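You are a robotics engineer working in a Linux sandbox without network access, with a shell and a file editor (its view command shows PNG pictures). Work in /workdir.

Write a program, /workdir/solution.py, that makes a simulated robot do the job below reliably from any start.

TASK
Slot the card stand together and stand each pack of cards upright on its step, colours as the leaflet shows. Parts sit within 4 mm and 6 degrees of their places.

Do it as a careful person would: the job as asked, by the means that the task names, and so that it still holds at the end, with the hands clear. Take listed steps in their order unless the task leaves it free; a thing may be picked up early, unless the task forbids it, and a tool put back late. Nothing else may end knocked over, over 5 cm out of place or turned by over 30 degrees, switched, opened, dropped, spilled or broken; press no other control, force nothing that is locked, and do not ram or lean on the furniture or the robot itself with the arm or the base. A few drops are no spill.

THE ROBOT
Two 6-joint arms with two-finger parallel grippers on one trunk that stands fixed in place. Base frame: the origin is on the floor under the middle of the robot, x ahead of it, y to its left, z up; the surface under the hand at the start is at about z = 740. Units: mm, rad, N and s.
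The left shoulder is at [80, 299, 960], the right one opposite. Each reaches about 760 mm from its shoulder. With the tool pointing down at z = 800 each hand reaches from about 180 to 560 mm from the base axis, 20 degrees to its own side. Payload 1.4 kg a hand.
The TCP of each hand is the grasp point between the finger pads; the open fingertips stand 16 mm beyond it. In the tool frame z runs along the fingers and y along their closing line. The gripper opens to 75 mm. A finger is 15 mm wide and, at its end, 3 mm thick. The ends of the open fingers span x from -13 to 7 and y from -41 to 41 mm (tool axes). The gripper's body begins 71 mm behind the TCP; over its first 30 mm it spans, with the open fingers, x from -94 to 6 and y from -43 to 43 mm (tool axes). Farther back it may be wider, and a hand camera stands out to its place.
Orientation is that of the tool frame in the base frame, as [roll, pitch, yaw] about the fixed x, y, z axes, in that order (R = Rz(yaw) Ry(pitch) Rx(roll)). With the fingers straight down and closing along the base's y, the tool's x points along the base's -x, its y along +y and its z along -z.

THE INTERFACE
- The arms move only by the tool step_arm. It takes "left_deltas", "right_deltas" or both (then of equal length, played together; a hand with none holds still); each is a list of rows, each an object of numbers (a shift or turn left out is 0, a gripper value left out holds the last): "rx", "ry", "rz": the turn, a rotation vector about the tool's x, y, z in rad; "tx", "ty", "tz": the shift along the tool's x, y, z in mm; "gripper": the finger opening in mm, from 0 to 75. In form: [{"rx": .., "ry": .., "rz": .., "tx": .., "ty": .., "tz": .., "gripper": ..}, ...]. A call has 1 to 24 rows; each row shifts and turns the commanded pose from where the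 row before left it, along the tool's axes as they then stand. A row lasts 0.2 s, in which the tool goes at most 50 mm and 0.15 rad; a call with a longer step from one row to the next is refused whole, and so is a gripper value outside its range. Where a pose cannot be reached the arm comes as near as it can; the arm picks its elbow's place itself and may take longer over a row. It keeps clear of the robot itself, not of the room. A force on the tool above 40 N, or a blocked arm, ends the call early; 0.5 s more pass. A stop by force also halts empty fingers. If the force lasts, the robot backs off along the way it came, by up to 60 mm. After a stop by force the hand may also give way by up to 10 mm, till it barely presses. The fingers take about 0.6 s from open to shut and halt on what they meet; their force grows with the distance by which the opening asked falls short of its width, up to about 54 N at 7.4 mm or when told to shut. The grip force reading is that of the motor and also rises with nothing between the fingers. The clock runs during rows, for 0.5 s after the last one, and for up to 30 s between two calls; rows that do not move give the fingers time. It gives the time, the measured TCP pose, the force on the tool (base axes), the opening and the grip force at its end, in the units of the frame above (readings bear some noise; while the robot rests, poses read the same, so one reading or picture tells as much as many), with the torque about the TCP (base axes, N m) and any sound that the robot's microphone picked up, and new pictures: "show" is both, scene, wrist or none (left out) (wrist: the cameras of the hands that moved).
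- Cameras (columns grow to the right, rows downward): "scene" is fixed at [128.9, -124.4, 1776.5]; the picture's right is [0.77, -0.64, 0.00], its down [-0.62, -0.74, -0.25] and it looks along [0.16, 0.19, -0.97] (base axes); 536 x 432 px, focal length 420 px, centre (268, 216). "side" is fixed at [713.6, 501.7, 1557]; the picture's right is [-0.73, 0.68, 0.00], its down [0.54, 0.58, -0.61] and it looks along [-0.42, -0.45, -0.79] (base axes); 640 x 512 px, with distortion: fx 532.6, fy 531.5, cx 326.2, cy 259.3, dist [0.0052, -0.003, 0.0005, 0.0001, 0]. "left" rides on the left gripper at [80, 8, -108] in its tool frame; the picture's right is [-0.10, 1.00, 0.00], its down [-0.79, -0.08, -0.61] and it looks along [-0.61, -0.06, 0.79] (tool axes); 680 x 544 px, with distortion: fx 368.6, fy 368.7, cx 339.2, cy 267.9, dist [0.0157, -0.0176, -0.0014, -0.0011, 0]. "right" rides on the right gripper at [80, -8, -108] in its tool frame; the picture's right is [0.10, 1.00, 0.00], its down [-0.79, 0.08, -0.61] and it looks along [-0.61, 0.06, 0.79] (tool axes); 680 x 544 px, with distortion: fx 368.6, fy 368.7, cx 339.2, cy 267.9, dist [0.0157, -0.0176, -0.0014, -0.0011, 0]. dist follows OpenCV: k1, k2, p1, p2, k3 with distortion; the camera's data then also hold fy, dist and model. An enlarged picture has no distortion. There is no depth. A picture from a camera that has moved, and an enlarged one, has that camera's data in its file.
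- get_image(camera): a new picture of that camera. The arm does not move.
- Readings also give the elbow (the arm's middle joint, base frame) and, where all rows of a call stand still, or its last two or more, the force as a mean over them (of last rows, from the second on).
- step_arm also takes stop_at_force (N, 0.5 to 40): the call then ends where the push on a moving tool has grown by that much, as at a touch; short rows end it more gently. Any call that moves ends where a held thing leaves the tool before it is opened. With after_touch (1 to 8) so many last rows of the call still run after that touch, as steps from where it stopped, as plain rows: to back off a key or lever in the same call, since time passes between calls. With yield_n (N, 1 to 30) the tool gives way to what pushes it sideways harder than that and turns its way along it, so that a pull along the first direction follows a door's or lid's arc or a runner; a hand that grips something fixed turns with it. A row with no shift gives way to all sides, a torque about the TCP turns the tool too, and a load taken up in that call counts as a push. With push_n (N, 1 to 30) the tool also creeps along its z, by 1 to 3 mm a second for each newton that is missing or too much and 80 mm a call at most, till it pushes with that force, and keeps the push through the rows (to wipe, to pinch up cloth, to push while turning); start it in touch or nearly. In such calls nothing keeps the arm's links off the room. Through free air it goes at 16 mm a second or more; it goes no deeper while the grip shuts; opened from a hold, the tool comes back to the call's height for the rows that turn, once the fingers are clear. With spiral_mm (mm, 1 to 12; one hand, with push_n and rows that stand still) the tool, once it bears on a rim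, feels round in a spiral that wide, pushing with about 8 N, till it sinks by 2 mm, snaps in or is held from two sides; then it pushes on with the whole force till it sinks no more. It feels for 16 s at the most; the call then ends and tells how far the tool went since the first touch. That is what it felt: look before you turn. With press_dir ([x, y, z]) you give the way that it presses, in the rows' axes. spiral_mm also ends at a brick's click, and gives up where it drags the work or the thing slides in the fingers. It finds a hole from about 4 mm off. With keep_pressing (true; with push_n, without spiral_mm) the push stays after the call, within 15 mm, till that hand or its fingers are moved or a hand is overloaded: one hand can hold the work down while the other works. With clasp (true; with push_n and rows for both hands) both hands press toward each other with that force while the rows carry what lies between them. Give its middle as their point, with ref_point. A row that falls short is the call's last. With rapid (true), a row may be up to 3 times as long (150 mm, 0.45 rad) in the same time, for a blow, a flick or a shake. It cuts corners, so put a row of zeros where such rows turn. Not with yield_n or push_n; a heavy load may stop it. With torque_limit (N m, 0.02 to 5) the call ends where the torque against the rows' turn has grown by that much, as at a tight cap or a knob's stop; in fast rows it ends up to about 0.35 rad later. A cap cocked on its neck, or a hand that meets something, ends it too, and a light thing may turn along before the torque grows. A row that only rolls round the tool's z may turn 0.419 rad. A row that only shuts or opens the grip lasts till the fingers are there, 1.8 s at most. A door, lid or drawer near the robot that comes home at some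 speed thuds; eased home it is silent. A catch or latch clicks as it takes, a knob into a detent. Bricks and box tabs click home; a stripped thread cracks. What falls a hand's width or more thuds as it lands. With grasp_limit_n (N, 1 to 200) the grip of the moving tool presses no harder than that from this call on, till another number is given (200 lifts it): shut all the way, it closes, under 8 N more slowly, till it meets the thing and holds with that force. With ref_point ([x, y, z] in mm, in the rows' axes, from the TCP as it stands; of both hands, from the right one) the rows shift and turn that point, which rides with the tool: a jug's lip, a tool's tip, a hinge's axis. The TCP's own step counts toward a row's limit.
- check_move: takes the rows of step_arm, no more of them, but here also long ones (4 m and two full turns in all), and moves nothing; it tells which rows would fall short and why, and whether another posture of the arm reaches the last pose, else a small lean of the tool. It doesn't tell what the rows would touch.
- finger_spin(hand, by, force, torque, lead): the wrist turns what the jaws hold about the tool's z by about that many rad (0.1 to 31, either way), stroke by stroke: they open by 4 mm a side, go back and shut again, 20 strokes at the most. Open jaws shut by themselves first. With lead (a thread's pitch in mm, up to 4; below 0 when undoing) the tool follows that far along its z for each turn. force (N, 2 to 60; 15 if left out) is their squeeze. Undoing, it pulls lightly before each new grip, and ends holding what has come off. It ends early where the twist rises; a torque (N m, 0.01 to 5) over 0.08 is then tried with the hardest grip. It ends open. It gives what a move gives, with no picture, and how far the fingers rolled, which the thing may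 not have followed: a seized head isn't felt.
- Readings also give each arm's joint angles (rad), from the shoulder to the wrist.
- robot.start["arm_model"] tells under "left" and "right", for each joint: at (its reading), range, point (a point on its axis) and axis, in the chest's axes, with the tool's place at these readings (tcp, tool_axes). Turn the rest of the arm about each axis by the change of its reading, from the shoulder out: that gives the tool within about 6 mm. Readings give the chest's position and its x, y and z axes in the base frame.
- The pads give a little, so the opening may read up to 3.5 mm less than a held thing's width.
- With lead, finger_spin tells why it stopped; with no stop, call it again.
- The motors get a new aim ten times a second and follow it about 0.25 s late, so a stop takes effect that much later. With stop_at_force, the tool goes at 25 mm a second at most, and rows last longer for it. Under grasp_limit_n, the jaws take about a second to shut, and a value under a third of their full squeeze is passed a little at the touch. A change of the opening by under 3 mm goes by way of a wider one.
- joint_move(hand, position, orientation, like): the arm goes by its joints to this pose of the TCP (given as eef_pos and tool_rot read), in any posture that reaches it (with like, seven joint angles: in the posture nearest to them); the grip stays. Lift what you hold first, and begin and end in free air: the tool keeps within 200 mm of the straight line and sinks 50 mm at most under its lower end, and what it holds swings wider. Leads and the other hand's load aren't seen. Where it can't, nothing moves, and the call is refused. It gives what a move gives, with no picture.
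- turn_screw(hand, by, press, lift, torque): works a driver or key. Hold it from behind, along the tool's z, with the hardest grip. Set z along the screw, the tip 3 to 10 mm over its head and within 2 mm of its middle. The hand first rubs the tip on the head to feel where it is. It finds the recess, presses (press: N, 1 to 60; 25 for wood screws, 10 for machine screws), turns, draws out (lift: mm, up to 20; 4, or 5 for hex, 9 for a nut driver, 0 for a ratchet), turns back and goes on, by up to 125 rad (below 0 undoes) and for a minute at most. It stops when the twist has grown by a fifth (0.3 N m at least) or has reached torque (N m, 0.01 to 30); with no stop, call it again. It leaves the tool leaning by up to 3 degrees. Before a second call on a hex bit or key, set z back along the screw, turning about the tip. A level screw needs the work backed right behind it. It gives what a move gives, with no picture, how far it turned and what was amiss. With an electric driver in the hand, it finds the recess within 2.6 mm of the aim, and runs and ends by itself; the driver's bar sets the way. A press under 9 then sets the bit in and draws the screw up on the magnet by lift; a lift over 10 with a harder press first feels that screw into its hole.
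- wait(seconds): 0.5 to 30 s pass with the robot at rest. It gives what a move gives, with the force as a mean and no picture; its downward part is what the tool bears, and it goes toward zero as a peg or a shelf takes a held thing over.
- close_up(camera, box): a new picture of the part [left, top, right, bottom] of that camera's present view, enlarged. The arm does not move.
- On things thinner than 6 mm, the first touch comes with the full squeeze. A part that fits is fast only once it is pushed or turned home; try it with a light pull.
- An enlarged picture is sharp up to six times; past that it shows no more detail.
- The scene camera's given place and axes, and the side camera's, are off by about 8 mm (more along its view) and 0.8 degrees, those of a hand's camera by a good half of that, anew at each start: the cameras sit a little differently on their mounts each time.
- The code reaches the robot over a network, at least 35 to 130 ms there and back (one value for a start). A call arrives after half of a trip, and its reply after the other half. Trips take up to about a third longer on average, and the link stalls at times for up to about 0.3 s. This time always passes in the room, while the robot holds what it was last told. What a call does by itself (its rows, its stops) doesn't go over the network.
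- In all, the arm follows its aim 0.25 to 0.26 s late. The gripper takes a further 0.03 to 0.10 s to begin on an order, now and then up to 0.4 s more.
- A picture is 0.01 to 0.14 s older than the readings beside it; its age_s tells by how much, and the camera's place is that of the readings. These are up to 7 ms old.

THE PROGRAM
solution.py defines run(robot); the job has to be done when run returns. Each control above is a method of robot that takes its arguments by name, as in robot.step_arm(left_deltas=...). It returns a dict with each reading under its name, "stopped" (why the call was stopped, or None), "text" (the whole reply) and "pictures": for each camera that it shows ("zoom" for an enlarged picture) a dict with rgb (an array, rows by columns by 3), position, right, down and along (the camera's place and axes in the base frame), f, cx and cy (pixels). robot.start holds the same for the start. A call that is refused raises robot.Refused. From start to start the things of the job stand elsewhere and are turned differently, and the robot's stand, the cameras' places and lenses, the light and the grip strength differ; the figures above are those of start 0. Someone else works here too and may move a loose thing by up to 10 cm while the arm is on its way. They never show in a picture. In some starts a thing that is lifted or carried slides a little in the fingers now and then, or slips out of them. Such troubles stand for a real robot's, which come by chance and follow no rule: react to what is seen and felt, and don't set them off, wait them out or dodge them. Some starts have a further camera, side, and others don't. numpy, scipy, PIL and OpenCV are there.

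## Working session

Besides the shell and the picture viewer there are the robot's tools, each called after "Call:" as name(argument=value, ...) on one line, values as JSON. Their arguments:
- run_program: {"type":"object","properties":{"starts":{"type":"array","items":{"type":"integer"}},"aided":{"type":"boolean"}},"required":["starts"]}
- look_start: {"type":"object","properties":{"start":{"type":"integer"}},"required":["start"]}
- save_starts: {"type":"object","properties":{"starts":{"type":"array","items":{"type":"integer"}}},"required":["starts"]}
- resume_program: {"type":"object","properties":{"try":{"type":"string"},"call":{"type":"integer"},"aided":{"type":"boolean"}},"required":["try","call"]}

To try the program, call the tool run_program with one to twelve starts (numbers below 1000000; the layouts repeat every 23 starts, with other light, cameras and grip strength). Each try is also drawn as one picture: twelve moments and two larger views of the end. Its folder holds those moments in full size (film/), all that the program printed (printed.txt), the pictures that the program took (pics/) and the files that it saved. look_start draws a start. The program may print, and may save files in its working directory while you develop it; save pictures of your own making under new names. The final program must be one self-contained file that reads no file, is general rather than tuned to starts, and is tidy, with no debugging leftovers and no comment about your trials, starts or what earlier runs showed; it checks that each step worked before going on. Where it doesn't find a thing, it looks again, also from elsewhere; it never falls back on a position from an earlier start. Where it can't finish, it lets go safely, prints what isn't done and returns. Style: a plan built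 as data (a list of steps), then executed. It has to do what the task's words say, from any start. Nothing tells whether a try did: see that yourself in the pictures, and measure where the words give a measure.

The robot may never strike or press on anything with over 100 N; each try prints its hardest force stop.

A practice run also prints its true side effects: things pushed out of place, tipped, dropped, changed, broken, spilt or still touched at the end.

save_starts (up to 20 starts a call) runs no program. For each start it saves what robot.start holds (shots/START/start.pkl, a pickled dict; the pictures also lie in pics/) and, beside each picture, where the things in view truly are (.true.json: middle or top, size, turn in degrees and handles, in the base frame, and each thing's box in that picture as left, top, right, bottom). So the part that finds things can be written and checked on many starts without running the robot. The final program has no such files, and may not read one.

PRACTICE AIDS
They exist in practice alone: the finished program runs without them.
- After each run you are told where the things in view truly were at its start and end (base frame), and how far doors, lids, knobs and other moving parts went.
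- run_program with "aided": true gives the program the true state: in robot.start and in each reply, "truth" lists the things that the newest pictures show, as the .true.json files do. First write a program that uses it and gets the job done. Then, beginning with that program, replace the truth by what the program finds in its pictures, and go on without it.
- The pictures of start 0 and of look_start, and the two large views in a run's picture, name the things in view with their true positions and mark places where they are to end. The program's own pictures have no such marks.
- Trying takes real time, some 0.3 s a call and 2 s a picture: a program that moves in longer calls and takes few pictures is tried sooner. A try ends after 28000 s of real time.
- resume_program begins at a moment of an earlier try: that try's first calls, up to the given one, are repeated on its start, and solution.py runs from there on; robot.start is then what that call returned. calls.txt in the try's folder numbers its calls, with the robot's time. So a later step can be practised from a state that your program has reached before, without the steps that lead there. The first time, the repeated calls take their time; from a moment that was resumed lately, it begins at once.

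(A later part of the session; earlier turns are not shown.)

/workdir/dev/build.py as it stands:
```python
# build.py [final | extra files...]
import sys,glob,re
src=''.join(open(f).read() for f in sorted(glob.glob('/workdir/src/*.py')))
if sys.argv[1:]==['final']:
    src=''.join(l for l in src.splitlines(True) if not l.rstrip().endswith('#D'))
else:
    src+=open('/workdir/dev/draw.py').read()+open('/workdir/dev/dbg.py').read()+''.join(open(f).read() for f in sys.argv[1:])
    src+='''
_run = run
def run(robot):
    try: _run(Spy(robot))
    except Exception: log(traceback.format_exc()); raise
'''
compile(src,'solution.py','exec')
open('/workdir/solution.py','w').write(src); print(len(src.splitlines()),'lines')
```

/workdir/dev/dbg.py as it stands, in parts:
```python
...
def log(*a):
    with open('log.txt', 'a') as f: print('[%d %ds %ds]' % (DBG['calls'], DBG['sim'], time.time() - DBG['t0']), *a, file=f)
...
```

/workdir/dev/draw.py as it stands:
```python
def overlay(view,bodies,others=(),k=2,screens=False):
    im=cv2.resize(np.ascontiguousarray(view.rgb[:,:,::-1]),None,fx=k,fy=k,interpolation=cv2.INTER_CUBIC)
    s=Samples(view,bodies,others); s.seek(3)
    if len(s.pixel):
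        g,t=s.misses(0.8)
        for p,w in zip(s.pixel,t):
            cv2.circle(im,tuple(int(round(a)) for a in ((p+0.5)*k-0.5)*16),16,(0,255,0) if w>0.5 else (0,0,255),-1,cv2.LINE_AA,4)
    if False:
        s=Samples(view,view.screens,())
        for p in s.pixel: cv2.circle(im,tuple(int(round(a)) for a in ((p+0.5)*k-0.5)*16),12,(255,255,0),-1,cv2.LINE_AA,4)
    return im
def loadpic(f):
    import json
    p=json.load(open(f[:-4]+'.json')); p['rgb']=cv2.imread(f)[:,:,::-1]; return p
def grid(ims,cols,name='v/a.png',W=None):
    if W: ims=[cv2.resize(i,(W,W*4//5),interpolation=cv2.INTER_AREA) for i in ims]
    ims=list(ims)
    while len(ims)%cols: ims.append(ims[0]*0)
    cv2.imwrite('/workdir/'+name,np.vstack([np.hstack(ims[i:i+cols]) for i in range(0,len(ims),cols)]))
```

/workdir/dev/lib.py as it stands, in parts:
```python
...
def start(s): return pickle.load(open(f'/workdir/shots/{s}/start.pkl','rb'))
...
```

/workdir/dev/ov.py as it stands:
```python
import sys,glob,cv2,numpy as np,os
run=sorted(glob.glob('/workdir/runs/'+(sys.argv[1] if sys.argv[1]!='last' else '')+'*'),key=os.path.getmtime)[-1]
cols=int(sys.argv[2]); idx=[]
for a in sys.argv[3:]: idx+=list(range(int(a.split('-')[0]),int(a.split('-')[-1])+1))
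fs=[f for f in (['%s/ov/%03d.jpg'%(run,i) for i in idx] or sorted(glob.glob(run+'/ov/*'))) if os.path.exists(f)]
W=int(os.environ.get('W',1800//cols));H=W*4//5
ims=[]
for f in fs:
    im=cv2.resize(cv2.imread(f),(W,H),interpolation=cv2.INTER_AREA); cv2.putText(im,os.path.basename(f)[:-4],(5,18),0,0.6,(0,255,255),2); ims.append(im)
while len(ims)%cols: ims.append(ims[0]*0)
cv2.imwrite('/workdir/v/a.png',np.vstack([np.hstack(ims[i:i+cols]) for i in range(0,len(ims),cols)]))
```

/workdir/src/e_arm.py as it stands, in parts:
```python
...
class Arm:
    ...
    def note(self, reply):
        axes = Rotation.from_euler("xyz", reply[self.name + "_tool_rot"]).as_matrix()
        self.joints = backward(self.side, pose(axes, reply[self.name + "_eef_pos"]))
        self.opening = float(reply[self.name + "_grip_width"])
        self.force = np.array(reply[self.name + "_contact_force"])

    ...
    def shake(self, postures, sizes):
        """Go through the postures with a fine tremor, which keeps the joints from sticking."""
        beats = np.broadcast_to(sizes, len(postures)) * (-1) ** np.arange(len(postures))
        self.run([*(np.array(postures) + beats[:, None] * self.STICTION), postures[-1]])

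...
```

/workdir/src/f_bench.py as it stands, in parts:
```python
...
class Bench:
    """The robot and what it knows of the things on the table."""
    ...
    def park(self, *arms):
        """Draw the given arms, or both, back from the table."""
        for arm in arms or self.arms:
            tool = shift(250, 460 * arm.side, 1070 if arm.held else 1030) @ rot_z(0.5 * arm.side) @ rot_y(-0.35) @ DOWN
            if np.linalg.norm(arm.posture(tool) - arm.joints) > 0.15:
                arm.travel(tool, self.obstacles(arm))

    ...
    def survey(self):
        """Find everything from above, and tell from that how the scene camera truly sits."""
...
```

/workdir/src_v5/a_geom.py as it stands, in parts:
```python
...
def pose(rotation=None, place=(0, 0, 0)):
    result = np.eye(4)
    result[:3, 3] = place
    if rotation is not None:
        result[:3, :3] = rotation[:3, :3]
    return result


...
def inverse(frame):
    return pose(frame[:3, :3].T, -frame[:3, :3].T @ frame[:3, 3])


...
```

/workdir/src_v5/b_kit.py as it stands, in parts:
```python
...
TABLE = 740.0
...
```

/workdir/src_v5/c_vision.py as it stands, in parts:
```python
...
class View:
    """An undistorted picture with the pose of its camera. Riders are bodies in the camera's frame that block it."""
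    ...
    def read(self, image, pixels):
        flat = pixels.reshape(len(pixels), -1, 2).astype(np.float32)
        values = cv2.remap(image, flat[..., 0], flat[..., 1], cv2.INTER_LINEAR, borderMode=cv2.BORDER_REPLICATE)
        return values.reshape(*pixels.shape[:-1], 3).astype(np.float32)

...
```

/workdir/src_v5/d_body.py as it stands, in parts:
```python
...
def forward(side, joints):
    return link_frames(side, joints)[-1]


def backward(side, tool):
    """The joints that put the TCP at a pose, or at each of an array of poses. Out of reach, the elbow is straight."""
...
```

```bash
cd /workdir && grep -H MODE runs/031*/log.txt; python3 dev/rep.py 031 | grep -v "slipped out of" | cut -c1-190; awk '/INJECT/{n++} n>=4' runs/031_start4/log.txt | head -60 | cut -c1-170
```

```text
runs/031_start10/log.txt:[0 0s 0s] MODE 1
runs/031_start13/log.txt:[0 0s 0s] MODE 2
runs/031_start14/log.txt:[0 0s 0s] MODE 1
runs/031_start2/log.txt:[0 0s 0s] MODE 2
runs/031_start20/log.txt:[0 0s 0s] MODE 1
runs/031_start4/log.txt:[0 0s 0s] MODE 0
runs/031_start7/log.txt:[0 0s 0s] MODE 2
runs/031_start9/log.txt:[0 0s 0s] MODE 0
start2 steps 38 0 133 144 70 | match min 0.10 p10 0.61 
      slot in cheek 2 [162 349s 227s]    TEXT ['stopped in row 16 (left hand): the held thing left the tool; the commanded pose is now the measured one']
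      slot in cheek 2 [168 361s 233s] TROUBLE the cheek has slipped out and is neither in its holder nor in its seat
      slot in cheek 2 [171 367s 237s] TROUBLE the cheek has slipped out and is neither in its holder nor in its seat
      slot in cheek 2 [174 373s 241s] TROUBLE the cheek has slipped out and is neither in its holder nor in its seat
      slot in cheek 2 [177 379s 245s] TROUBLE the cheek has slipped out and is neither in its holder nor in its seat
      slot in cheek 2 [180 385s 248s] TROUBLE the cheek has slipped out and is neither in its holder nor in its seat
      slot in cheek 2 [180 385s 248s] NOT DONE the cheek has slipped out and is neither in its holder nor in its seat
start4 steps 42 0 113 149 144 261 | match min 0.10 p10 0.19 
      slot in slat 1 [221 481s 316s]    hold moved [ 2.23  0.97 -9.63 -1.4   0.44  0.32] base [439.73 -13.3 ] -0.08
      slot in slat 1 [250 552s 359s] TRUE move card stand base [408.   0. 749. -89.] [345.  37. 749. -79.]
      slot in slat 1 [250 552s 359s] TRUE move slat tray [495. 256. 756. -83.] [496. 289. 756. -95.]
      slot in slat 1 [251 552s 360s] TROUBLE the slat or the stand is not seen where it should be
      slot in slat 1 [253 554s 363s] TROUBLE the base is not where it should be
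      slot in slat 1 [272 579s 399s] TROUBLE the base is not to be seen
      slot in slat 1 [274 585s 402s]    located right moved [ 1.22 -2.46  1.86  1.14  0.94 -1.03] prior [3.15 3.05 2.48 0.57 0.59 0.69] [0.24]
      slot in slat 1 [274 585s 402s] TROUBLE the base is not where it should be
      slot in slat 1 [292 604s 432s] TROUBLE the base is not to be seen
      slot in slat 1 [322 709s 494s] NOT DONE the base is not to be seen
start7 steps 39 0 67 136 86 94 117 122 70 133 83 123 93 112 103 85 3 0 | match min 0.68 p10 0.82 
start9 steps 43 0 63 177 74 164 109 130 106 115 91 128 128 | match min 0.28 p10 0.76 
      slot in slat 1 [196 434s 272s] TROUBLE the base is not where it should be
     stand its pack on step 2 [532 1207s 742s]    located right moved [ 5.45 16.97 13.87 -3.1   0.64  0.79] prior [6.01 6.03 6.38 1.34 1.15 1.01] [0.86 0.87]
     stand its pack on step 2 [532 1207s 742s] TROUBLE the pack is not where it should be
     stand its pack on step 2 [538 1222s 752s]    located right moved [10.11 20.61 18.53 -4.65  0.83  1.38] prior [5.97 6.03 6.31 1.32 1.14 1.  ] [0.83 0.81]
     stand its pack on step 2 [541 1230s 757s]    located right moved [ -9.03 -14.28 -17.54   4.12  -0.53  -1.48] prior [3.79 3.34 3.05 0.61 0.61 0.69] [0.84 0.95]
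     stand its pack on step 2 [568 1303s 799s] TROUBLE the pack has slipped out and is neither in its holder nor in its seat
     stand its pack on step 2 [571 1311s 803s] TROUBLE the pack has slipped out and is neither in its holder nor in its seat
     stand its pack on step 2 [574 1320s 808s] TROUBLE the pack has slipped out and is neither in its holder nor in its seat
     stand its pack on step 2 [576 1323s 811s] TROUBLE the base is not where it should be
     stand its pack on step 2 [577 1328s 813s] NOT DONE the base is not where it should be
start10 steps 39 0 116 142 120 100 118 168 105 132 106 114 87 123 104 87 3 0 | match min 0.68 p10 0.79 
     stand its pack on step 2 [567 1287s 806s] TRUE move card pack tray [ 510. -375.  756.  -92.] [ 507. -374.  756.  -91.]
     stand its pack on step 2 [573 1298s 816s]    hold moved [ 8.13 -0.23 -3.19 -0.82 -0.08 -0.77] base [401.09 -74.61] -0.04
start13 steps 40 0 48 145 77 81 97 119 76 116 102 118 90 108 103 83 2 0 | match min 0.75 p10 0.84 
      slot in slat 2 [211 425s 288s]    hold moved [  0.93  -2.55 -13.82  -2.55   0.15   0.8 ] base [408.67 -64.37] -0.58
      slot in slat 2 [236 479s 325s] TROUBLE something is in the way of the left hand
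      slot in slat 4 [304 631s 412s] TRUE move slat tray [500. 166. 756. -90.] [497. 165. 756. -90.]
start14 steps 40 0 50 136 73 84 103 120 72 100 80 134 123 114 102 86 2 0 | match min 0.66 p10 0.80 
      slot in slat 2 [217 440s 296s]    hold moved [-1.87  2.97  0.76  4.33  0.37 -0.21] base [367.51  -1.33] 0.57
start20 steps 38 0 122 136 78 84 101 122 75 110 93 122 132 114 101 79 2 0 | match min 0.66 p10 0.83 
[228 498s 327s] INJECT mouth
[232 504s 331s] TROUBLE the slat slipped out of the fingers
[234 510s 335s]    travel right via 0 checks 0 ends [60. 60.] goal [-0.82 -0.34  1.89  1.21 -0.15 -0.29] 32
[235 514s 336s]    viewpoint left 136 55 380 0
[235 514s 336s]    travel left via 0 checks 0 ends [42.59 60.  ] goal [-0.77  0.13  1.52  1.31  0.   -0.15] 32
[237 516s 338s]    shot 66 [0.72] [430 311]
[237 516s 338s]    located left moved [ 0.59  2.12  2.38  0.52 -0.31  0.43] prior [3.37 3.15 2.82 0.61 0.65 0.63] [0.72]
[237 516s 338s]    travel left via 0 checks 0 ends [60. 60.] goal [ 0.84 -0.25  1.84  1.25  0.11  0.28] 32
[238 520s 339s]    shot 67 [0.48 0.49 0.79] [84 66]
[238 520s 339s]    viewpoint right 219 32 340 0
[238 520s 339s]    travel right via 0 checks 0 ends [60. 60.] goal [ 0.92 -0.47  2.2   0.75  0.09  0.3 ] 32
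[240 524s 342s]    shot 68 [0.65 0.64 0.64 0.65] [438 283]
[240 524s 342s]    located right moved [-1.69  1.33 -1.73  0.07  0.22  0.09] prior [3.13 3.04 2.46 0.56 0.59 0.68] [0.65]
[241 524s 344s]    shot 69 [0.71 0.69 0.72 0.65] [566 366 246 241]
[241 524s 344s]   watch [-0.66  1.18  9.52  4.82 -0.89  0.72] F [0.8 0.2 0.2]
[241 524s 345s]    travel left via 1 checks 40 ends [60.   30.05] goal [-0.83  0.66  1.27  1.11  0.1   0.68] 32
[243 531s 348s]    shot 70 [0.76] [730 552 100 100]
[243 531s 348s]    located left moved [ 4.16  1.37  0.65  0.05 -0.68  0.12] prior [4.38 4.24 4.17 0.91 0.93 0.77] [0.76 1.  ]
[245 539s 350s]    settle left 0.52 sag [ 2.69 -1.37  2.1   0.28 -0.54  1.66]
[246 539s 351s]    shot 71 [0.81] [764 619 105  96]
[246 539s 351s]    located left moved [ 2.24 -0.9   0.34 -0.2  -0.62  0.27] prior [3.24 3.3  2.71 0.6  0.6  0.67] [0.81 0.91]
[248 547s 354s]    settle left 1.26 sag [ 3.4  -1.83  2.79  1.01 -0.36  1.22]
[249 549s 355s]   gripped 4.9 q [-0.83  0.74  1.42  0.89  0.09  0.68]
[249 549s 355s]    travel left via 1 checks 21 ends [ 0.   31.93] goal [-0.8   0.56  1.41  1.03  0.17  0.72] 32
[250 552s 359s] TRUE move card stand base [408.   0. 749. -89.] [345.  37. 749. -79.]
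[250 552s 359s] TRUE move slat tray [495. 256. 756. -83.] [496. 289. 756. -95.]
[251 552s 360s]    shot 72 [0.12 0.11 0.11 0.12] [520  61 167 156]
[251 552s 360s] TROUBLE the slat or the stand is not seen where it should be
[251 552s 360s]    viewpoint right 220 32 340 0
[251 552s 360s]    travel right via 0 checks 0 ends [60. 60.] goal [ 0.92 -0.49  2.22  0.75  0.07  0.28] 32
[253 554s 363s]    shot 73 [0.19 0.21 0.19 0.2 ] [419  82]
[253 554s 363s]    located right moved [ 1.05 -2.51 -2.07 -0.09  0.17 -0.17] prior [3.13 3.04 2.46 0.56 0.59 0.69] [0.21]
[253 554s 363s] TROUBLE the base is not where it should be
[253 554s 364s]    travel left via 1 checks 23 ends [34.62 60.  ] goal [ 0.84 -0.21  1.64  1.41  0.11  0.28] 32
[254 561s 368s]    travel right via 0 checks 0 ends [60. 60.] goal [-0.81 -0.34  1.89  1.21 -0.15 -0.29] 32
[257 564s 374s]    shot 74 [0.41 0.41 0.41 0.41] [744 306]
[258 564s 375s]    shot 75 [0.36 0.37 0.38 0.38] [708 269]
[259 564s 377s]    shot 76 [0.2 0.2 0.2 0.2] [793 162]
[260 564s 378s]    shot 77 [0.18 0.17 0.17 0.18] [720 133]
[260 564s 378s]    viewpoint right 186 45 541 4
[260 564s 378s]    travel right via 0 checks 0 ends [60. 60.] goal [ 1.02 -0.24  1.72  1.34  0.24  1.05] 32
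[263 572s 383s]    shot 78 [0.2  0.19 0.18 0.13] [702  88]
[264 572s 385s]    shot 79 [0.14 0.14 0.15 0.15] [775 120]
[265 572s 387s]    shot 80 [0.29 0.28 0.28 0.27] [741 197]
[266 572s 389s]    shot 81 [0.12 0.18 0.15 0.24] [877 209]
[266 572s 389s]    viewpoint right 176 45 533 -3
[266 572s 389s]    travel right via 0 checks 0 ends [60. 60.] goal [ 0.26 -0.58  1.92  1.39  0.09  0.35] 32
[269 579s 393s]    shot 82 [0.09 0.09 0.1  0.1 ] [1000  101]
[270 579s 395s]    shot 83 [0.22 0.22 0.2  0.21] [861 183]
[271 579s 397s]    shot 84 [0.21 0.22 0.21 0.22] [868 188]
[272 579s 399s]    shot 85 [0.24 0.22 0.25 0.22] [862 188]
[272 579s 399s] TROUBLE the base is not to be seen
[272 579s 399s]    viewpoint right 220 32 340 0
[272 579s 399s]    travel right via 0 checks 0 ends [60. 60.] goal [ 0.92 -0.49  2.22  0.75  0.07  0.28] 32
[274 585s 402s]    shot 86 [0.16 0.21 0.2  0.24] [454 110]
[274 585s 402s]    located right moved [ 1.22 -2.46  1.86  1.14  0.94 -1.03] prior [3.15 3.05 2.48 0.57 0.59 0.69] [0.24]
[274 585s 402s] TROUBLE the base is not where it should be
[274 585s 402s]    travel right via 0 checks 0 ends [60. 60.] goal [-0.81 -0.34  1.89  1.21 -0.15 -0.29] 32
[277 589s 407s]    shot 87 [0.42 0.42 0.42 0.42] [744 310]
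[278 589s 408s]    shot 88 [0.37 0.36 0.38 0.37] [713 263]
```

View /workdir/runs/031_start4/film.png

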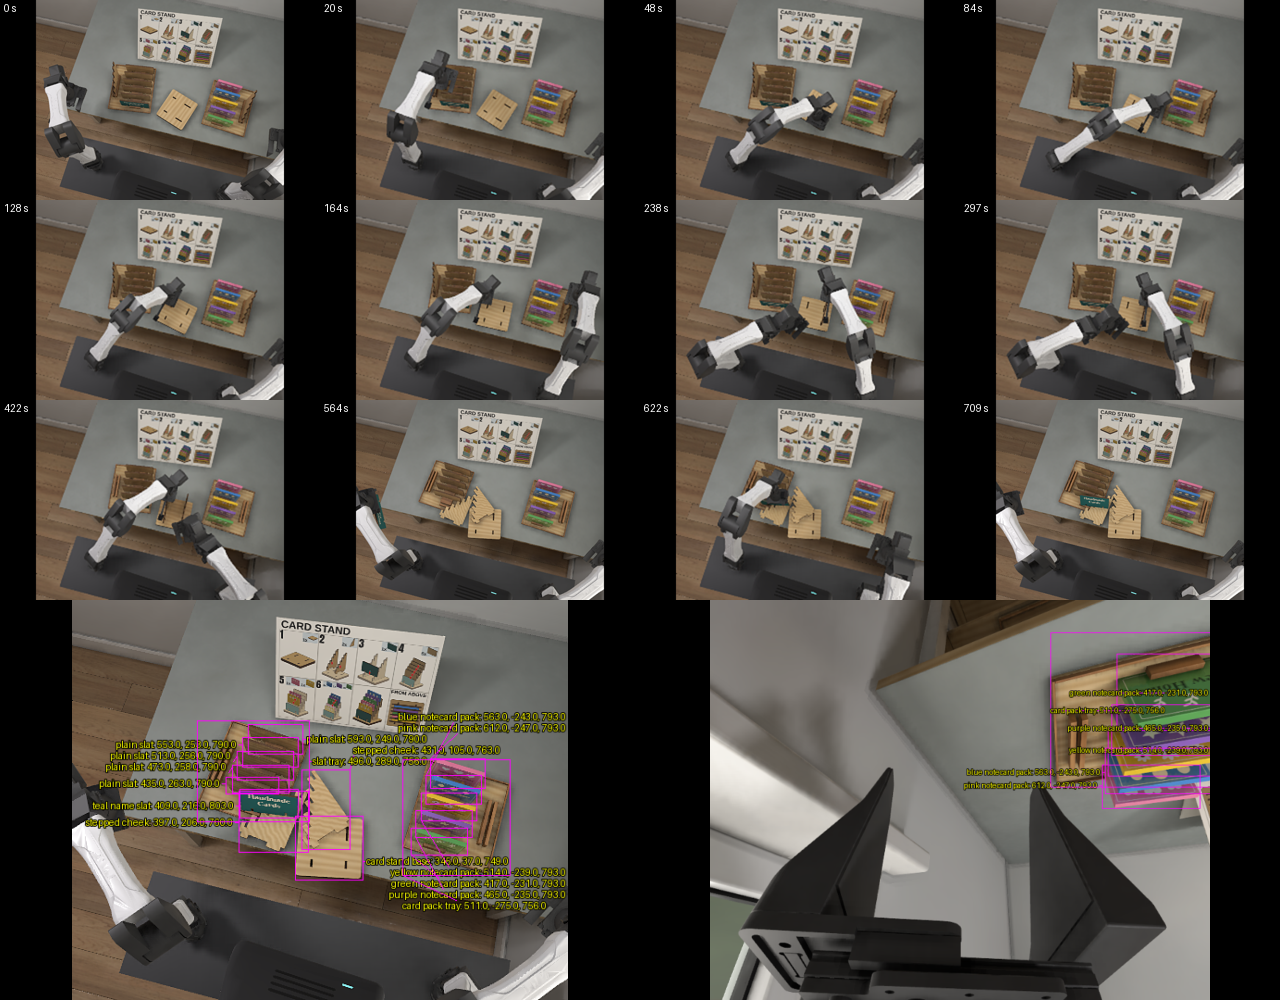

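```bash
cd /workdir && awk '/STEP slot in cheek 2/{n++} n>=1' runs/031_start2/log.txt | head -40 | cut -c1-170; echo; awk '/^\[(22[0-9]|23[0-9]|24[0-9]) /' runs/031_start13/log.txt | cut -c1-170; echo;  awk '/^\[(53[0-9]|54[0-4]) /' runs/031_start9/log.txt | cut -c1-170;
```

```text
[148 315s 205s] STEP slot in cheek 2
[148 315s 205s]   grasp ((0, (26, 0, 104)), 0, 15) slack 0.64 reach 0.48 cost 0.0 free 12
[148 315s 205s]    travel left via 1 checks 3 ends [40.1  44.22] goal [0.26 0.39 1.59 0.94 0.06 0.24] 32
[150 319s 208s]    shot 43 [0.89] [863 803 218 193]
[150 319s 208s]    located left moved [-0.41 -2.18 -0.25 -0.06 -0.07  0.19] prior [6.13 4.95 4.62 1.02 1.19 0.86] [0.93 0.89]
[152 326s 210s]    settle left 0.83 sag [-1.86  2.87  1.6   0.37 -0.47 -0.92]
[153 326s 211s]    shot 44 [0.92] [912 837 259 243]
[153 326s 211s]    located left moved [ 0.35  1.23  0.19  0.02 -0.01 -0.23] prior [4.07 3.83 3.08 0.72 0.64 0.81] [0.92 0.94]
[155 335s 214s]    settle left 1.0 sag [-0.85  3.01  1.03  1.    0.5   0.11]
[156 336s 215s]   gripped 5.7 q [0.23 0.61 1.48 0.83 0.05 0.22]
[159 342s 221s]    viewpoint right 222 31 344 -2
[159 342s 221s]    travel right via 0 checks 0 ends [44.66 54.  ] goal [ 0.94 -0.23  2.18  0.56  0.12  0.27] 32
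[161 345s 224s]    shot 45 [0.96] [306 295]
[161 345s 224s]    located right moved [ 0.82 -0.19  1.81  0.24  0.09 -0.57] prior [6.8  5.15 4.4  1.17 1.34 0.93] [0.96]
[161 345s 224s]    travel left via 2 checks 40 ends [33.64 38.74] goal [-0.57  0.56  1.36  1.04 -0.15 -0.58] 32
[162 349s 227s]    TEXT ['stopped in row 16 (left hand): the held thing left the tool; the commanded pose is now the measured one']
[162 349s 227s] TROUBLE the cheek slipped out of the fingers
[164 351s 229s]    travel right via 0 checks 0 ends [54.23 60.  ] goal [-0.71 -0.1   1.71  1.18 -0.09 -0.15] 32
[165 355s 230s]    viewpoint left 145 52 372 -1
[165 355s 230s]    travel left via 0 checks 0 ends [ 0.29 60.  ] goal [-0.57 -0.01  1.55  1.38  0.02 -0.1 ] 32
[167 357s 232s]    shot 46 [0.96] [334 321]
[167 357s 232s]    located left moved [-1.23  1.1   0.65  0.02  0.07 -0.09] prior [4.26 3.64 3.43 0.76 0.87 0.74] [0.96]
[167 357s 232s]    travel left via 0 checks 0 ends [60. 60.] goal [ 0.58 -0.17  1.78  1.21  0.02  0.06] 32
[168 361s 233s]    shot 47 [0.1  0.11 0.09 0.1 ] [215  22]
[168 361s 233s] TROUBLE the cheek has slipped out and is neither in its holder nor in its seat
[168 361s 233s]    viewpoint left 144 52 368 1
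[168 361s 234s]    travel left via 0 checks 0 ends [60. 60.] goal [-0.58 -0.01  1.57  1.36  0.   -0.06] 32
[170 364s 236s]    shot 48 [0.96] [322 310]
[170 364s 236s]    located left moved [-0.15  0.59  0.09  0.31 -0.09  0.05] prior [3.37 3.12 2.75 0.59 0.63 0.63] [0.96]
[170 364s 236s]    travel left via 0 checks 0 ends [60. 60.] goal [ 0.58 -0.17  1.78  1.21  0.02  0.06] 32
[171 367s 237s]    shot 49 [0.09 0.09 0.1  0.09] [212  19]
[171 367s 237s] TROUBLE the cheek has slipped out and is neither in its holder nor in its seat
[171 367s 237s]    viewpoint left 145 51 377 0
[171 367s 237s]    travel left via 0 checks 0 ends [60. 60.] goal [-0.59 -0.05  1.59  1.36  0.   -0.1 ] 32
[173 370s 239s]    shot 50 [0.96] [314 300]
[173 370s 239s]    located left moved [-0.28  0.42  0.04  0.01  0.12  0.02] prior [3.41 3.14 2.79 0.6  0.64 0.63] [0.96]
[173 370s 239s]    travel left via 0 checks 0 ends [60. 60.] goal [ 0.58 -0.17  1.78  1.21  0.02  0.06] 32
[174 373s 241s]    shot 51 [0.11 0.11 0.11 0.1 ] [212  21]
[174 373s 241s] TROUBLE the cheek has slipped out and is neither in its holder nor in its seat
[174 373s 241s]    viewpoint left 143 51 379 1

[220 447s 305s]    shot 67 [0.88] [690 608 142 139]
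[220 447s 305s]    hold moved [-1.15 -0.65 -0.08  0.09 -0.06 -0.05] base [407.61 -64.68] -0.5
[220 447s 305s]   watch [ 0.52 -0.08 -0.17  0.01  0.32 -0.09] F [-0.8  0.  -1.2]
[222 450s 309s]    shot 68 [0.9] [700 628 143 141]
[222 450s 309s]    hold moved [-0.12 -0.17  0.18  0.02  0.07 -0.02] base [407.1  -64.83] -0.44
[222 450s 309s]   watch [ 0.43  0.58 -0.58  0.02  0.29  0.26] F [ 1.6 -2.3  4.6]
[229 462s 315s]    shot 69 [0.95] [774 733 178 178]
[229 462s 315s]   watch [ 0.62  0.73 -0.71 -0.02  0.12  0.22] F [-2.6  2.9 -1.3]
[229 462s 315s] INJECT again
[229 462s 315s]    travel left via 0 checks 0 ends [38.21 25.04] goal [-0.86  0.92  0.74  1.31  0.17  0.7 ] 32
[231 463s 317s]    shot 70 [0.96] [789 760  67  64]
[231 463s 317s]    located left moved [-0.71 -2.28  2.25 -0.15  0.23 -0.01] prior [5.29 5.34 5.51 1.13 1.16 0.89] [0.96 0.96]
[233 470s 319s]    settle left 1.42 sag [ 0.94 -1.67  3.29  1.81  1.84  0.35]
[234 470s 320s]    shot 71 [0.95] [858 816 117 111]
[234 470s 320s]    located left moved [ 0.42  1.13 -0.1  -0.04  0.07 -0.15] prior [3.43 3.71 2.96 0.64 0.62 0.71] [0.95 0.95]
[236 479s 325s]    settle left 49.35 sag [  2.09 -60.   -31.34  54.67  -2.47 -11.68]
[236 479s 325s] TROUBLE something is in the way of the left hand
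[238 487s 329s]    viewpoint right 220 32 340 0
[238 487s 330s]    travel right via 0 checks 0 ends [60. 60.] goal [ 0.5  -0.6   2.18  0.94 -0.11 -0.08] 32
[240 488s 331s]    shot 72 [0.93] [428 398]
[240 488s 331s]    located right moved [ 1.79  0.77  0.58  0.11  0.07 -0.2 ] prior [2.93 2.76 2.27 0.51 0.53 0.63] [0.93]
[241 488s 332s]    shot 73 [0.94] [765 717 180 178]
[241 488s 332s]   watch [ 0.52  0.22 -0.43 -0.04  0.13  0.08] F [-2.3  1.9 -2.2]
[241 488s 332s] STEP slot in slat 3
[241 488s 332s]   grasp ((0, (0, 0, 52)), -1.5707963267948966, 20) slack 0.43 reach 0.08 cost 1.9 free 5.3
[241 488s 332s]    travel left via 1 checks 19 ends [23.23 27.28] goal [-0.35  0.72  1.24  1.09  0.32  1.22] 32
[243 492s 335s]    shot 74 [0.89] [818 728  77  74]
[243 492s 335s]    located left moved [-2.5  -0.99  0.68  0.15  0.08  0.21] prior [3.59 3.53 3.17 0.7  0.68 0.69] [0.89 0.96]
[245 500s 337s]    settle left 1.81 sag [ 1.07  0.03  3.09  1.   -0.17 -2.73]
[246 500s 338s]    shot 75 [0.88] [880 775  96  92]
[246 500s 338s]    located left moved [ 1.08  0.62 -0.25 -0.09 -0.15 -0.02] prior [3.12 3.05 2.61 0.56 0.55 0.6 ] [0.88 0.96]
[248 508s 341s]    settle left 0.68 sag [ 1.19 -0.63  5.05 -0.88 -0.07 -1.79]
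[249 510s 341s]   gripped 5.0 q [-0.35  0.81  1.4   0.85  0.32  1.22]

[530 1200s 736s]    shot 143 [0.95] [924 875 225 225]
[530 1200s 736s]   watch [ 0.58 -1.59 -0.79 -0.71 -0.69 -0.11] F [-1.8 -1.7 -1.6]
[530 1200s 736s]   rests [-0.72 -0.47  0.56 -0.71 -0.69 -0.11]
[530 1200s 736s] STEP stand its pack on step 2
[530 1200s 738s]   grasp ((0, (0, 0, 75)), 1.5707963267948966, 20) slack 0.39 reach 0.07 cost 4.3 free 1.7
[530 1200s 739s]    travel right via 2 checks 101 ends [28.09 25.99] goal [ 0.11  1.12  0.49  1.34 -0.36 -1.43] 32
[532 1207s 742s]    shot 144 [0.86] [646 554 119 103]
[532 1207s 742s]    located right moved [ 5.45 16.97 13.87 -3.1   0.64  0.79] prior [6.01 6.03 6.38 1.34 1.15 1.01] [0.86 0.87]
[532 1207s 742s] TROUBLE the pack is not where it should be
[532 1207s 742s]    travel left via 0 checks 0 ends [60. 60.] goal [ 0.79 -0.17  1.77  1.21  0.1   0.25] 32
[533 1210s 743s]    travel right via 0 checks 0 ends [36.37 60.  ] goal [-0.64 -0.28  1.85  1.18 -0.06 -0.15] 32
[536 1215s 747s]    shot 145 [0.9] [1000  903]
[536 1215s 749s]   grasp ((0, (0, 0, 75)), 1.5707963267948966, 20) slack 0.39 reach 0.07 cost 4.3 free 1.7
[536 1215s 749s]    travel right via 0 checks 0 ends [60.   25.67] goal [ 0.11  1.11  0.51  1.32 -0.35 -1.43] 32
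[538 1222s 752s]    shot 146 [0.58 0.31 0.81] [677 560 135 109]
[538 1222s 752s]    located right moved [10.11 20.61 18.53 -4.65  0.83  1.38] prior [5.97 6.03 6.31 1.32 1.14 1.  ] [0.83 0.81]
[540 1230s 755s]    settle right 3.44 sag [ -5.71  18.21 -27.29  23.68   3.02  -1.73]
[541 1230s 757s]    shot 147 [0.27 0.28 0.84] [550 463  78  74]
[541 1230s 757s]    located right moved [ -9.03 -14.28 -17.54   4.12  -0.53  -1.48] prior [3.79 3.34 3.05 0.61 0.61 0.69] [0.84 0.95]
[543 1240s 760s]    settle right 11.96 sag [ -2.86  10.12 -42.8   19.05   2.62  -5.75]
```

```bash
cd /workdir && W=640 python3 dev/ov.py 031_start9 2 144-147; ls runs/031_start9 runs/031_start9/film; sed -n 530,545p runs/031_start9/calls.txt | cut -c1-200
```

```text
runs/031_start9:
calls.txt
film
film.png
log.txt
ov
pics
printed.txt
solution.py

runs/031_start9/film:
00_0s.png
01_33s.png
02_74s.png
03_131s.png
04_210s.png
05_300s.png
06_467s.png
07_618s.png
08_771s.png
09_958s.png
10_1126s.png
11_1328s.png
530 1200.1 s close_up
531 1207.0 s step_arm
532 1207.1 s get_image
533 1210.9 s step_arm
534 1215.0 s step_arm
535 1215.2 s get_image
536 1216.2 s close_up
537 1222.2 s step_arm
538 1222.3 s get_image
539 1228.9 s step_arm
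540 1230.4 s step_arm
541 1230.5 s get_image
542 1237.1 s step_arm
543 1240.5 s step_arm
544 1246.0 s step_arm
545 1246.8 s step_arm
```

View /workdir/v/a.png

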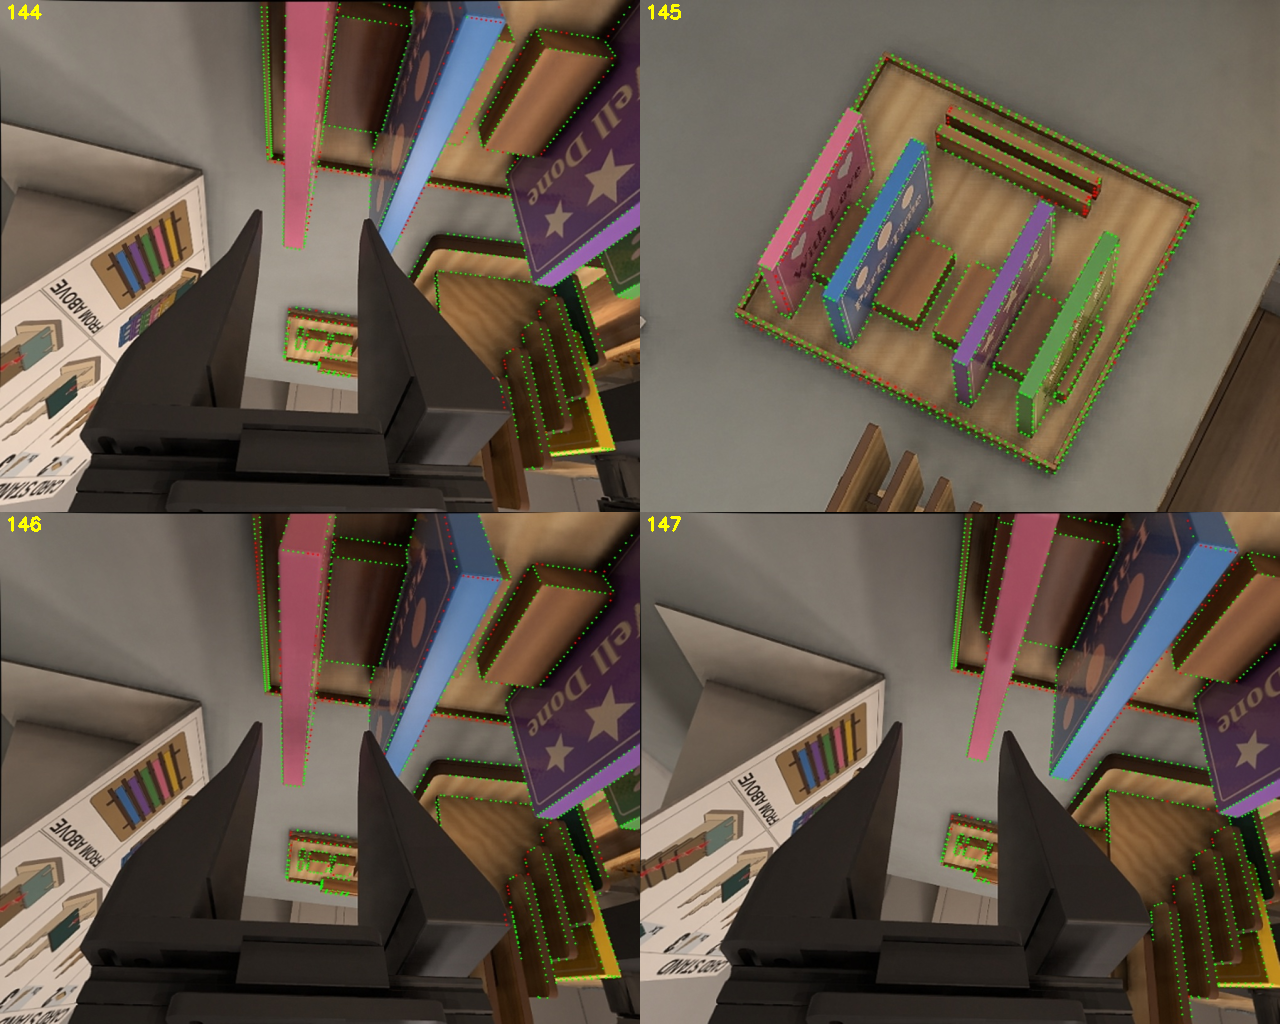

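```bash
cd /workdir && ls runs/031_start9/pics | tail -50 | head -30; cat > /tmp/q.py <<'E'
import json,glob,sys,numpy as np
exec(open('/workdir/src/a_geom.py').read()); TABLE=740.; exec(open('/workdir/src/d_body.py').read())
np.set_printoptions(precision=3,suppress=True,linewidth=200)
def cam(f):
    d=json.load(open(f)); return pose(Rotation.from_matrix(np.column_stack([d['right'],d['down'],d['along']])).as_matrix(),d['position']),d.get('age_s')
print(open(sorted(glob.glob('/workdir/runs/031_start9/pics/*right.json'))[-9]).read())
E
python3 /tmp/q.py
```

```text
530_zoom.json
530_zoom.png
532_right.json
532_right.png
535_right.json
535_right.png
548_right.json
548_right.png
551_right.json
551_right.png
555_right.json
555_right.png
563_left.json
563_left.png
565_zoom.json
565_zoom.png
568_zoom.json
568_zoom.png
572_zoom.json
572_zoom.png
574_zoom.json
574_zoom.png
579_zoom.json
579_zoom.png
586_zoom.json
586_zoom.png
588_right.json
588_right.png
591_scene.json
591_scene.png
{"position": [503.6, -331.9, 974.3], "right": [-0.9947, -0.0573, -0.0853], "down": [-0.1027, 0.5853, 0.8043], "along": [0.0039, 0.8088, -0.5881], "f": 368.6, "cx": 339.2, "cy": 267.9, "fy": 368.7, "dist": [0.0157, -0.0176, -0.0014, -0.0011, 0], "model": "radial", "age_s": 0.078}
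```

```bash
cd /workdir && cat >> /tmp/q.py <<'E'
import pickle
st=pickle.load(open('/workdir/shots/9/start.pkl','rb'))
p=st['pictures']['right']; c0=pose(Rotation.from_matrix(np.column_stack([p['right'],p['down'],p['along']])).as_matrix(),p['position'])
t0=pose(Rotation.from_euler('xyz',st['right_tool_rot']).as_matrix(),st['right_eef_pos']); M=inverse(t0)@c0
for f in sorted(glob.glob('/workdir/runs/031_start9/pics/*right.json'))[-12:]:
    c,a=cam(f); t=c@inverse(M); print(f[-15:],a,t[:3,3],backward(-1,t))
print(forward(-1,[0.11,1.12,0.49,1.34,-0.36,-1.43])[:3,3], forward(-1,[0.11,1.11,0.51,1.32,-0.35,-1.43])[:3,3])
E
python3 /tmp/q.py | tail -13; grep settle runs/031_start9/log.txt | grep right | tail -12
```

```text
/532_right.json 0.077 [ 505.368 -220.425  888.874] [ 0.173  0.676  1.26   1.099 -0.264 -1.363]
/535_right.json 0.092 [ 507.474 -221.068  867.583] [ 0.165  0.688  1.327  1.012 -0.28  -1.379]
/548_right.json 0.074 [ 389.994 -236.528 1023.702] [ 0.166  0.191  1.428  1.268 -0.015  0.13 ]
/551_right.json 0.078 [ 504.639 -223.833  892.829] [ 0.164  0.66   1.272  1.096 -0.268 -1.363]
/555_right.json 0.083 [ 505.035 -218.202  867.712] [ 0.171  0.684  1.333  1.013 -0.282 -1.371]
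/588_right.json 0.088 [ 604.212 -220.026  893.576] [ 0.12   1.121  0.451  1.35  -0.34  -1.423]
/594_right.json 0.092 [ 609.514 -224.46   891.79 ] [ 0.11   1.116  0.472  1.317 -0.342 -1.424]
/597_right.json 0.09 [ 619.222 -220.466  888.687] [ 0.112  1.132  0.462  1.279 -0.354 -1.434]
/624_right.json 0.089 [ 285.278  -68.045 1080.88 ] [0.808 0.063 1.358 1.319 0.023 0.028]
/627_right.json 0.103 [ 274.102  -83.076 1089.731] [ 0.785 -0.018  1.41   1.325  0.003  0.062]
/630_right.json 0.094 [ 259.114  -89.849 1091.638] [ 0.795 -0.116  1.504  1.284  0.01   0.151]
/633_right.json 0.099 [ 287.808  -84.024 1087.192] [ 0.67   0.013  1.397  1.315 -0.113  0.206]
[ 600.128 -222.426  883.692] [ 602.083 -223.931  883.84 ]
[123 270s 175s]    settle right 1.47 sag [-0.14  4.71 -1.19  2.52  2.3  -0.72]
[480 1084s 661s]    settle right 3.43 sag [-1.92 -3.65  4.68 -4.74  3.08 -2.99]
[483 1092s 665s]    settle right 3.1 sag [-1.36  4.25 -1.07  1.24  4.35 -2.75]
[499 1126s 681s]    settle right 3.13 sag [-2.64 -2.36  1.26  0.26  3.47  0.4 ]
[502 1135s 685s]    settle right 2.31 sag [-3.5   5.39 -8.03  6.67  3.75 -0.63]
[512 1161s 702s]    settle right 1.91 sag [-4.83  9.27 -4.58  8.76  2.88  0.36]
[521 1185s 724s]    settle right 1.24 sag [-5.24  8.06 -4.23  9.35  2.21 -1.65]
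[540 1230s 755s]    settle right 3.44 sag [ -5.71  18.21 -27.29  23.68   3.02  -1.73]
[543 1240s 760s]    settle right 11.96 sag [ -2.86  10.12 -42.8   19.05   2.62  -5.75]
[545 1246s 762s]    settle right 12.47 sag [ -4.75  37.99 -60.    45.28   6.16  -1.59]
[555 1273s 780s]    settle right 4.67 sag [-4.78  7.44  3.77  8.2   6.28 -2.18]
[556 1278s 783s]    settle right 1.27 sag [-4.88  8.68  3.13  7.17  6.08 -1.44]
```

```bash
cd /workdir && python3 - <<'E'
import pickle
st=pickle.load(open('shots/9/start.pkl','rb'))
print(st['arm_model']['right'])
print(st['right_joint angles'] if 'right_joint angles' in st else [k for k in st])
E
cat > dev/x12.py <<'E'

def run(robot):
    bench = Bench(robot); bench.survey(); arm = bench.arms[1]
    np.set_printoptions(precision=3)
    for elbow in (0.8, 0.65, 0.58, 0.54, 0.5, 0.47, 0.44, 0.52):
        q = np.array([0.11, 0.95 - (elbow - 0.5) * 0.55, elbow, 1.32 - (elbow - 0.5) * 0.4, -0.35, -1.43])
        arm.run([q + (0, -0.1, 0.2, 0, 0, 0), q]); log('elbow', elbow, 'end', arm.joints - q)
        for k in range(6):
            r = robot.wait(seconds=0.5) if k > 2 else robot.get_image(camera='right')
            arm.note(r); log('     %.2f' % r['time_s'], arm.joints - q, np.array(r['right_eef_pos']) - forward(-1, q)[:3, 3], r['right_joint angles'])
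        arm.shake([q] * 22, np.linspace(1.4, 0.2, 22)); log('   shaken', arm.joints - q)
        for k in range(4):
            r = robot.wait(seconds=0.5) if k > 2 else robot.get_image(camera='right')
            arm.note(r); log('     %.2f' % r['time_s'], arm.joints - q, np.array(r['right_eef_pos']) - forward(-1, q)[:3, 3])
E
python3 dev/build.py dev/x12.py
```

```text
{'at': [-0.57544, 0.09198, 0.0, 1.80746, 1.25716, 1.58947, -0.57125], 'range': [[-2.58309, 3.01942], [-1.53589, 2.05949], [0.0, 0.0], [0.03491, 3.05433], [-1.53589, 1.53589], [0.03491, 3.10669], [-2.05949, 2.05949]], 'point': [[60.0, -300.0, -40.9], [76.8, -310.9, 0.0], [76.8, -310.9, 0.0], [97.1, -324.1, 262.9], [307.9, -460.8, 240.6], [340.1, -481.7, 166.0], [306.2, -460.5, 131.3]], 'axis': [[0.0, 0.0, 1.0], [0.5442, 0.8389, 0.0], [0.0, 0.0, 0.0], [0.5442, 0.8389, 0.0], [0.5442, 0.8389, 0.0], [-0.8388, 0.5442, 0.015], [-0.0227, -0.0074, -0.9997]], 'slides': [False, False, False, False, False, False, False], 'tcp': [259.2, -461.3, 1.3], 'tool_axes': [[-0.9997, 0.0042, 0.0227], [0.004, 1.0, -0.0075], [-0.0227, -0.0074, -0.9997]]}
[-0.576, 0.093, 0.0, 1.808, 1.257, 1.59, -0.571]
1821 lines
```

Call:
run_program(starts=[9], aided=true)

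```text
start 9: the program crashed; ended at 17 s after 15 calls; force stops 0; side effects: none; picture: runs/032_start9/film.png
truly, at the start (base frame, mm): card stand base middle [503.0, -5.0, 749.0], turned 168.0 degrees; stepped cheek middle [502.0, 349.0, 838.0], turned -93.0 degrees; stepped cheek middle [502.0, -339.0, 838.0], turned -91.0 degrees; teal name slat middle [397.0, 236.0, 790.0], turned -93.0 degrees; plain slat middle [437.0, 234.0, 790.0], turned -93.0 degrees; plain slat middle [477.0, 232.0, 790.0], turned -93.0 degrees; plain slat middle [517.0, 230.0, 790.0], turned -93.0 degrees; plain slat middle [557.0, 229.0, 790.0], turned -93.0 degrees; plain slat middle [597.0, 227.0, 790.0], turned -93.0 degrees; yellow notecard pack middle [505.0, -223.0, 793.0], turned -91.0 degrees; pink notecard pack middle [603.0, -226.0, 793.0], turned -91.0 degrees; green notecard pack middle [407.0, -221.0, 793.0], turned -91.0 degrees; purple notecard pack middle [456.0, -222.0, 793.0], turned -91.0 degrees; blue notecard pack middle [554.0, -224.0, 793.0], turned -91.0 degrees; slat tray middle [498.0, 261.0, 756.0], turned -93.0 degrees; card pack tray middle [504.0, -259.0, 756.0], turned -91.0 degrees
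truly, at the end (base frame, mm): card stand base middle [503.0, -5.0, 749.0], turned 168.0 degrees; stepped cheek middle [502.0, 349.0, 838.0], turned -93.0 degrees; stepped cheek middle [502.0, -339.0, 838.0], turned -91.0 degrees; teal name slat middle [397.0, 236.0, 790.0], turned -93.0 degrees; plain slat middle [437.0, 234.0, 790.0], turned -93.0 degrees; plain slat middle [477.0, 232.0, 790.0], turned -93.0 degrees; plain slat middle [517.0, 230.0, 790.0], turned -93.0 degrees; plain slat middle [557.0, 229.0, 790.0], turned -93.0 degrees; plain slat middle [597.0, 227.0, 790.0], turned -93.0 degrees; yellow notecard pack middle [505.0, -223.0, 793.0], turned -91.0 degrees; pink notecard pack middle [603.0, -226.0, 793.0], turned -91.0 degrees; green notecard pack middle [407.0, -221.0, 793.0], turned -91.0 degrees; purple notecard pack middle [456.0, -222.0, 793.0], turned -91.0 degrees; blue notecard pack middle [554.0, -224.0, 793.0], turned -91.0 degrees; card pack tray middle [504.0, -259.0, 756.0], turned -91.0 degrees; card stand leaflet middle [822.0, 77.0, 873.0], turned -99.0 degrees
Traceback (most recent call last):
  File "solution.py", line 1820, in run
    try: _run(Spy(robot))
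         ~~~~^^^^^^^^^^^^
  File "solution.py", line 1812, in run
    arm.note(r); log('     %.2f' % r['time_s'], arm.joints - q, np.array(r['right_eef_pos']) - forward(-1, q)[:3, 3], r['right_joint angles'])
    ~~~~~~~~^^^
  File "solution.py", line 805, in note
    axes = Rotation.from_euler("xyz", reply[self.name + "_tool_rot"]).as_matrix()
                                      ~~~~~^^^^^^^^^^^^^^^^^^^^^^^^^
KeyError: 'right_tool_rot'
```

```bash
cd /workdir && grep -v shot runs/032_start9/log.txt | cut -c1-200
```

```text
[0 0s 0s]    travel left via 0 checks 0 ends [56.94 60.  ] goal [ 0.71 -0.22  1.82  1.2   0.07  0.2 ] 32
[1 2s 0s]    travel right via 0 checks 0 ends [59.84 60.  ] goal [-0.71 -0.22  1.82  1.2  -0.07 -0.2 ] 32
[14 16s 17s] elbow 0.8 end [-0.003 -0.004  0.005 -0.003  0.007  0.009]
[15 16s 18s] Traceback (most recent call last):
  File "solution.py", line 1820, in run
    try: _run(Spy(robot))
         ~~~~^^^^^^^^^^^^
  File "solution.py", line 1812, in run
    arm.note(r); log('     %.2f' % r['time_s'], arm.joints - q, np.array(r['right_eef_pos']) - forward(-1, q)[:3, 3], r['right_joint angles'])
    ~~~~~~~~^^^
  File "solution.py", line 805, in note
    axes = Rotation.from_euler("xyz", reply[self.name + "_tool_rot"]).as_matrix()
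                                      ~~~~~^^^^^^^^^^^^^^^^^^^^^^^^^
KeyError: 'right_tool_rot'
```

```bash
cd /workdir && cat > dev/x12.py <<'E'

def run(robot):
    bench = Bench(robot); bench.park(); arm = bench.arms[1]
    np.set_printoptions(precision=3)
    def sample(q, n):
        for k in range(n):
            if k < 4:
                r = robot.get_image(camera='right'); j = backward(-1, View(r['pictures']['right']).given @ inverse(arm.mount))
            else:
                r = robot.wait(seconds=0.5); arm.note(r); j = arm.joints
            log('     %.2f' % r.get('time_s', 0), np.round((j - q) * 1000), np.round(forward(-1, j)[:3, 3] - forward(-1, q)[:3, 3], 1))
    for elbow in (0.8, 0.65, 0.58, 0.54, 0.5, 0.47, 0.44, 0.52):
        q = np.array([0.11, 0.95 - (elbow - 0.5) * 0.55, elbow, 1.32 - (elbow - 0.5) * 0.4, -0.35, -1.43])
        arm.run([q + (0, -0.1, 0.2, 0, 0, 0), q]); log('elbow', elbow, 'end', np.round((arm.joints - q) * 1000))
        sample(q, 7)
        arm.shake([q] * 22, np.linspace(1.4, 0.2, 22)); log('   shaken', np.round((arm.joints - q) * 1000))
        sample(q, 6)
E
python3 dev/build.py dev/x12.py
```

```text
1824 lines
```

Call:
run_program(starts=[9], aided=true)

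```text
start 9: the program ran to its end; ended at 113 s after 122 calls; force stops 0; side effects: none; picture: runs/033_start9/film.png
truly, at the start (base frame, mm): card stand base middle [503.0, -5.0, 749.0], turned 168.0 degrees; stepped cheek middle [502.0, 349.0, 838.0], turned -93.0 degrees; stepped cheek middle [502.0, -339.0, 838.0], turned -91.0 degrees; teal name slat middle [397.0, 236.0, 790.0], turned -93.0 degrees; plain slat middle [437.0, 234.0, 790.0], turned -93.0 degrees; plain slat middle [477.0, 232.0, 790.0], turned -93.0 degrees; plain slat middle [517.0, 230.0, 790.0], turned -93.0 degrees; plain slat middle [557.0, 229.0, 790.0], turned -93.0 degrees; plain slat middle [597.0, 227.0, 790.0], turned -93.0 degrees; yellow notecard pack middle [505.0, -223.0, 793.0], turned -91.0 degrees; pink notecard pack middle [603.0, -226.0, 793.0], turned -91.0 degrees; green notecard pack middle [407.0, -221.0, 793.0], turned -91.0 degrees; purple notecard pack middle [456.0, -222.0, 793.0], turned -91.0 degrees; blue notecard pack middle [554.0, -224.0, 793.0], turned -91.0 degrees; slat tray middle [498.0, 261.0, 756.0], turned -93.0 degrees; card pack tray middle [504.0, -259.0, 756.0], turned -91.0 degrees
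truly, at the end (base frame, mm): card stand base middle [503.0, -5.0, 749.0], turned 168.0 degrees; stepped cheek middle [502.0, 349.0, 838.0], turned -93.0 degrees; stepped cheek middle [502.0, -339.0, 838.0], turned -91.0 degrees; teal name slat middle [397.0, 236.0, 790.0], turned -93.0 degrees; plain slat middle [437.0, 234.0, 790.0], turned -93.0 degrees; plain slat middle [477.0, 232.0, 790.0], turned -93.0 degrees; plain slat middle [517.0, 230.0, 790.0], turned -93.0 degrees; plain slat middle [557.0, 229.0, 790.0], turned -93.0 degrees; plain slat middle [597.0, 227.0, 790.0], turned -93.0 degrees; yellow notecard pack middle [505.0, -223.0, 793.0], turned -91.0 degrees; pink notecard pack middle [603.0, -226.0, 793.0], turned -91.0 degrees; green notecard pack middle [407.0, -221.0, 793.0], turned -91.0 degrees; purple notecard pack middle [456.0, -222.0, 793.0], turned -91.0 degrees; blue notecard pack middle [554.0, -224.0, 793.0], turned -91.0 degrees; card pack tray middle [504.0, -259.0, 756.0], turned -91.0 degrees; card stand leaflet middle [822.0, 77.0, 873.0], turned -99.0 degrees
```

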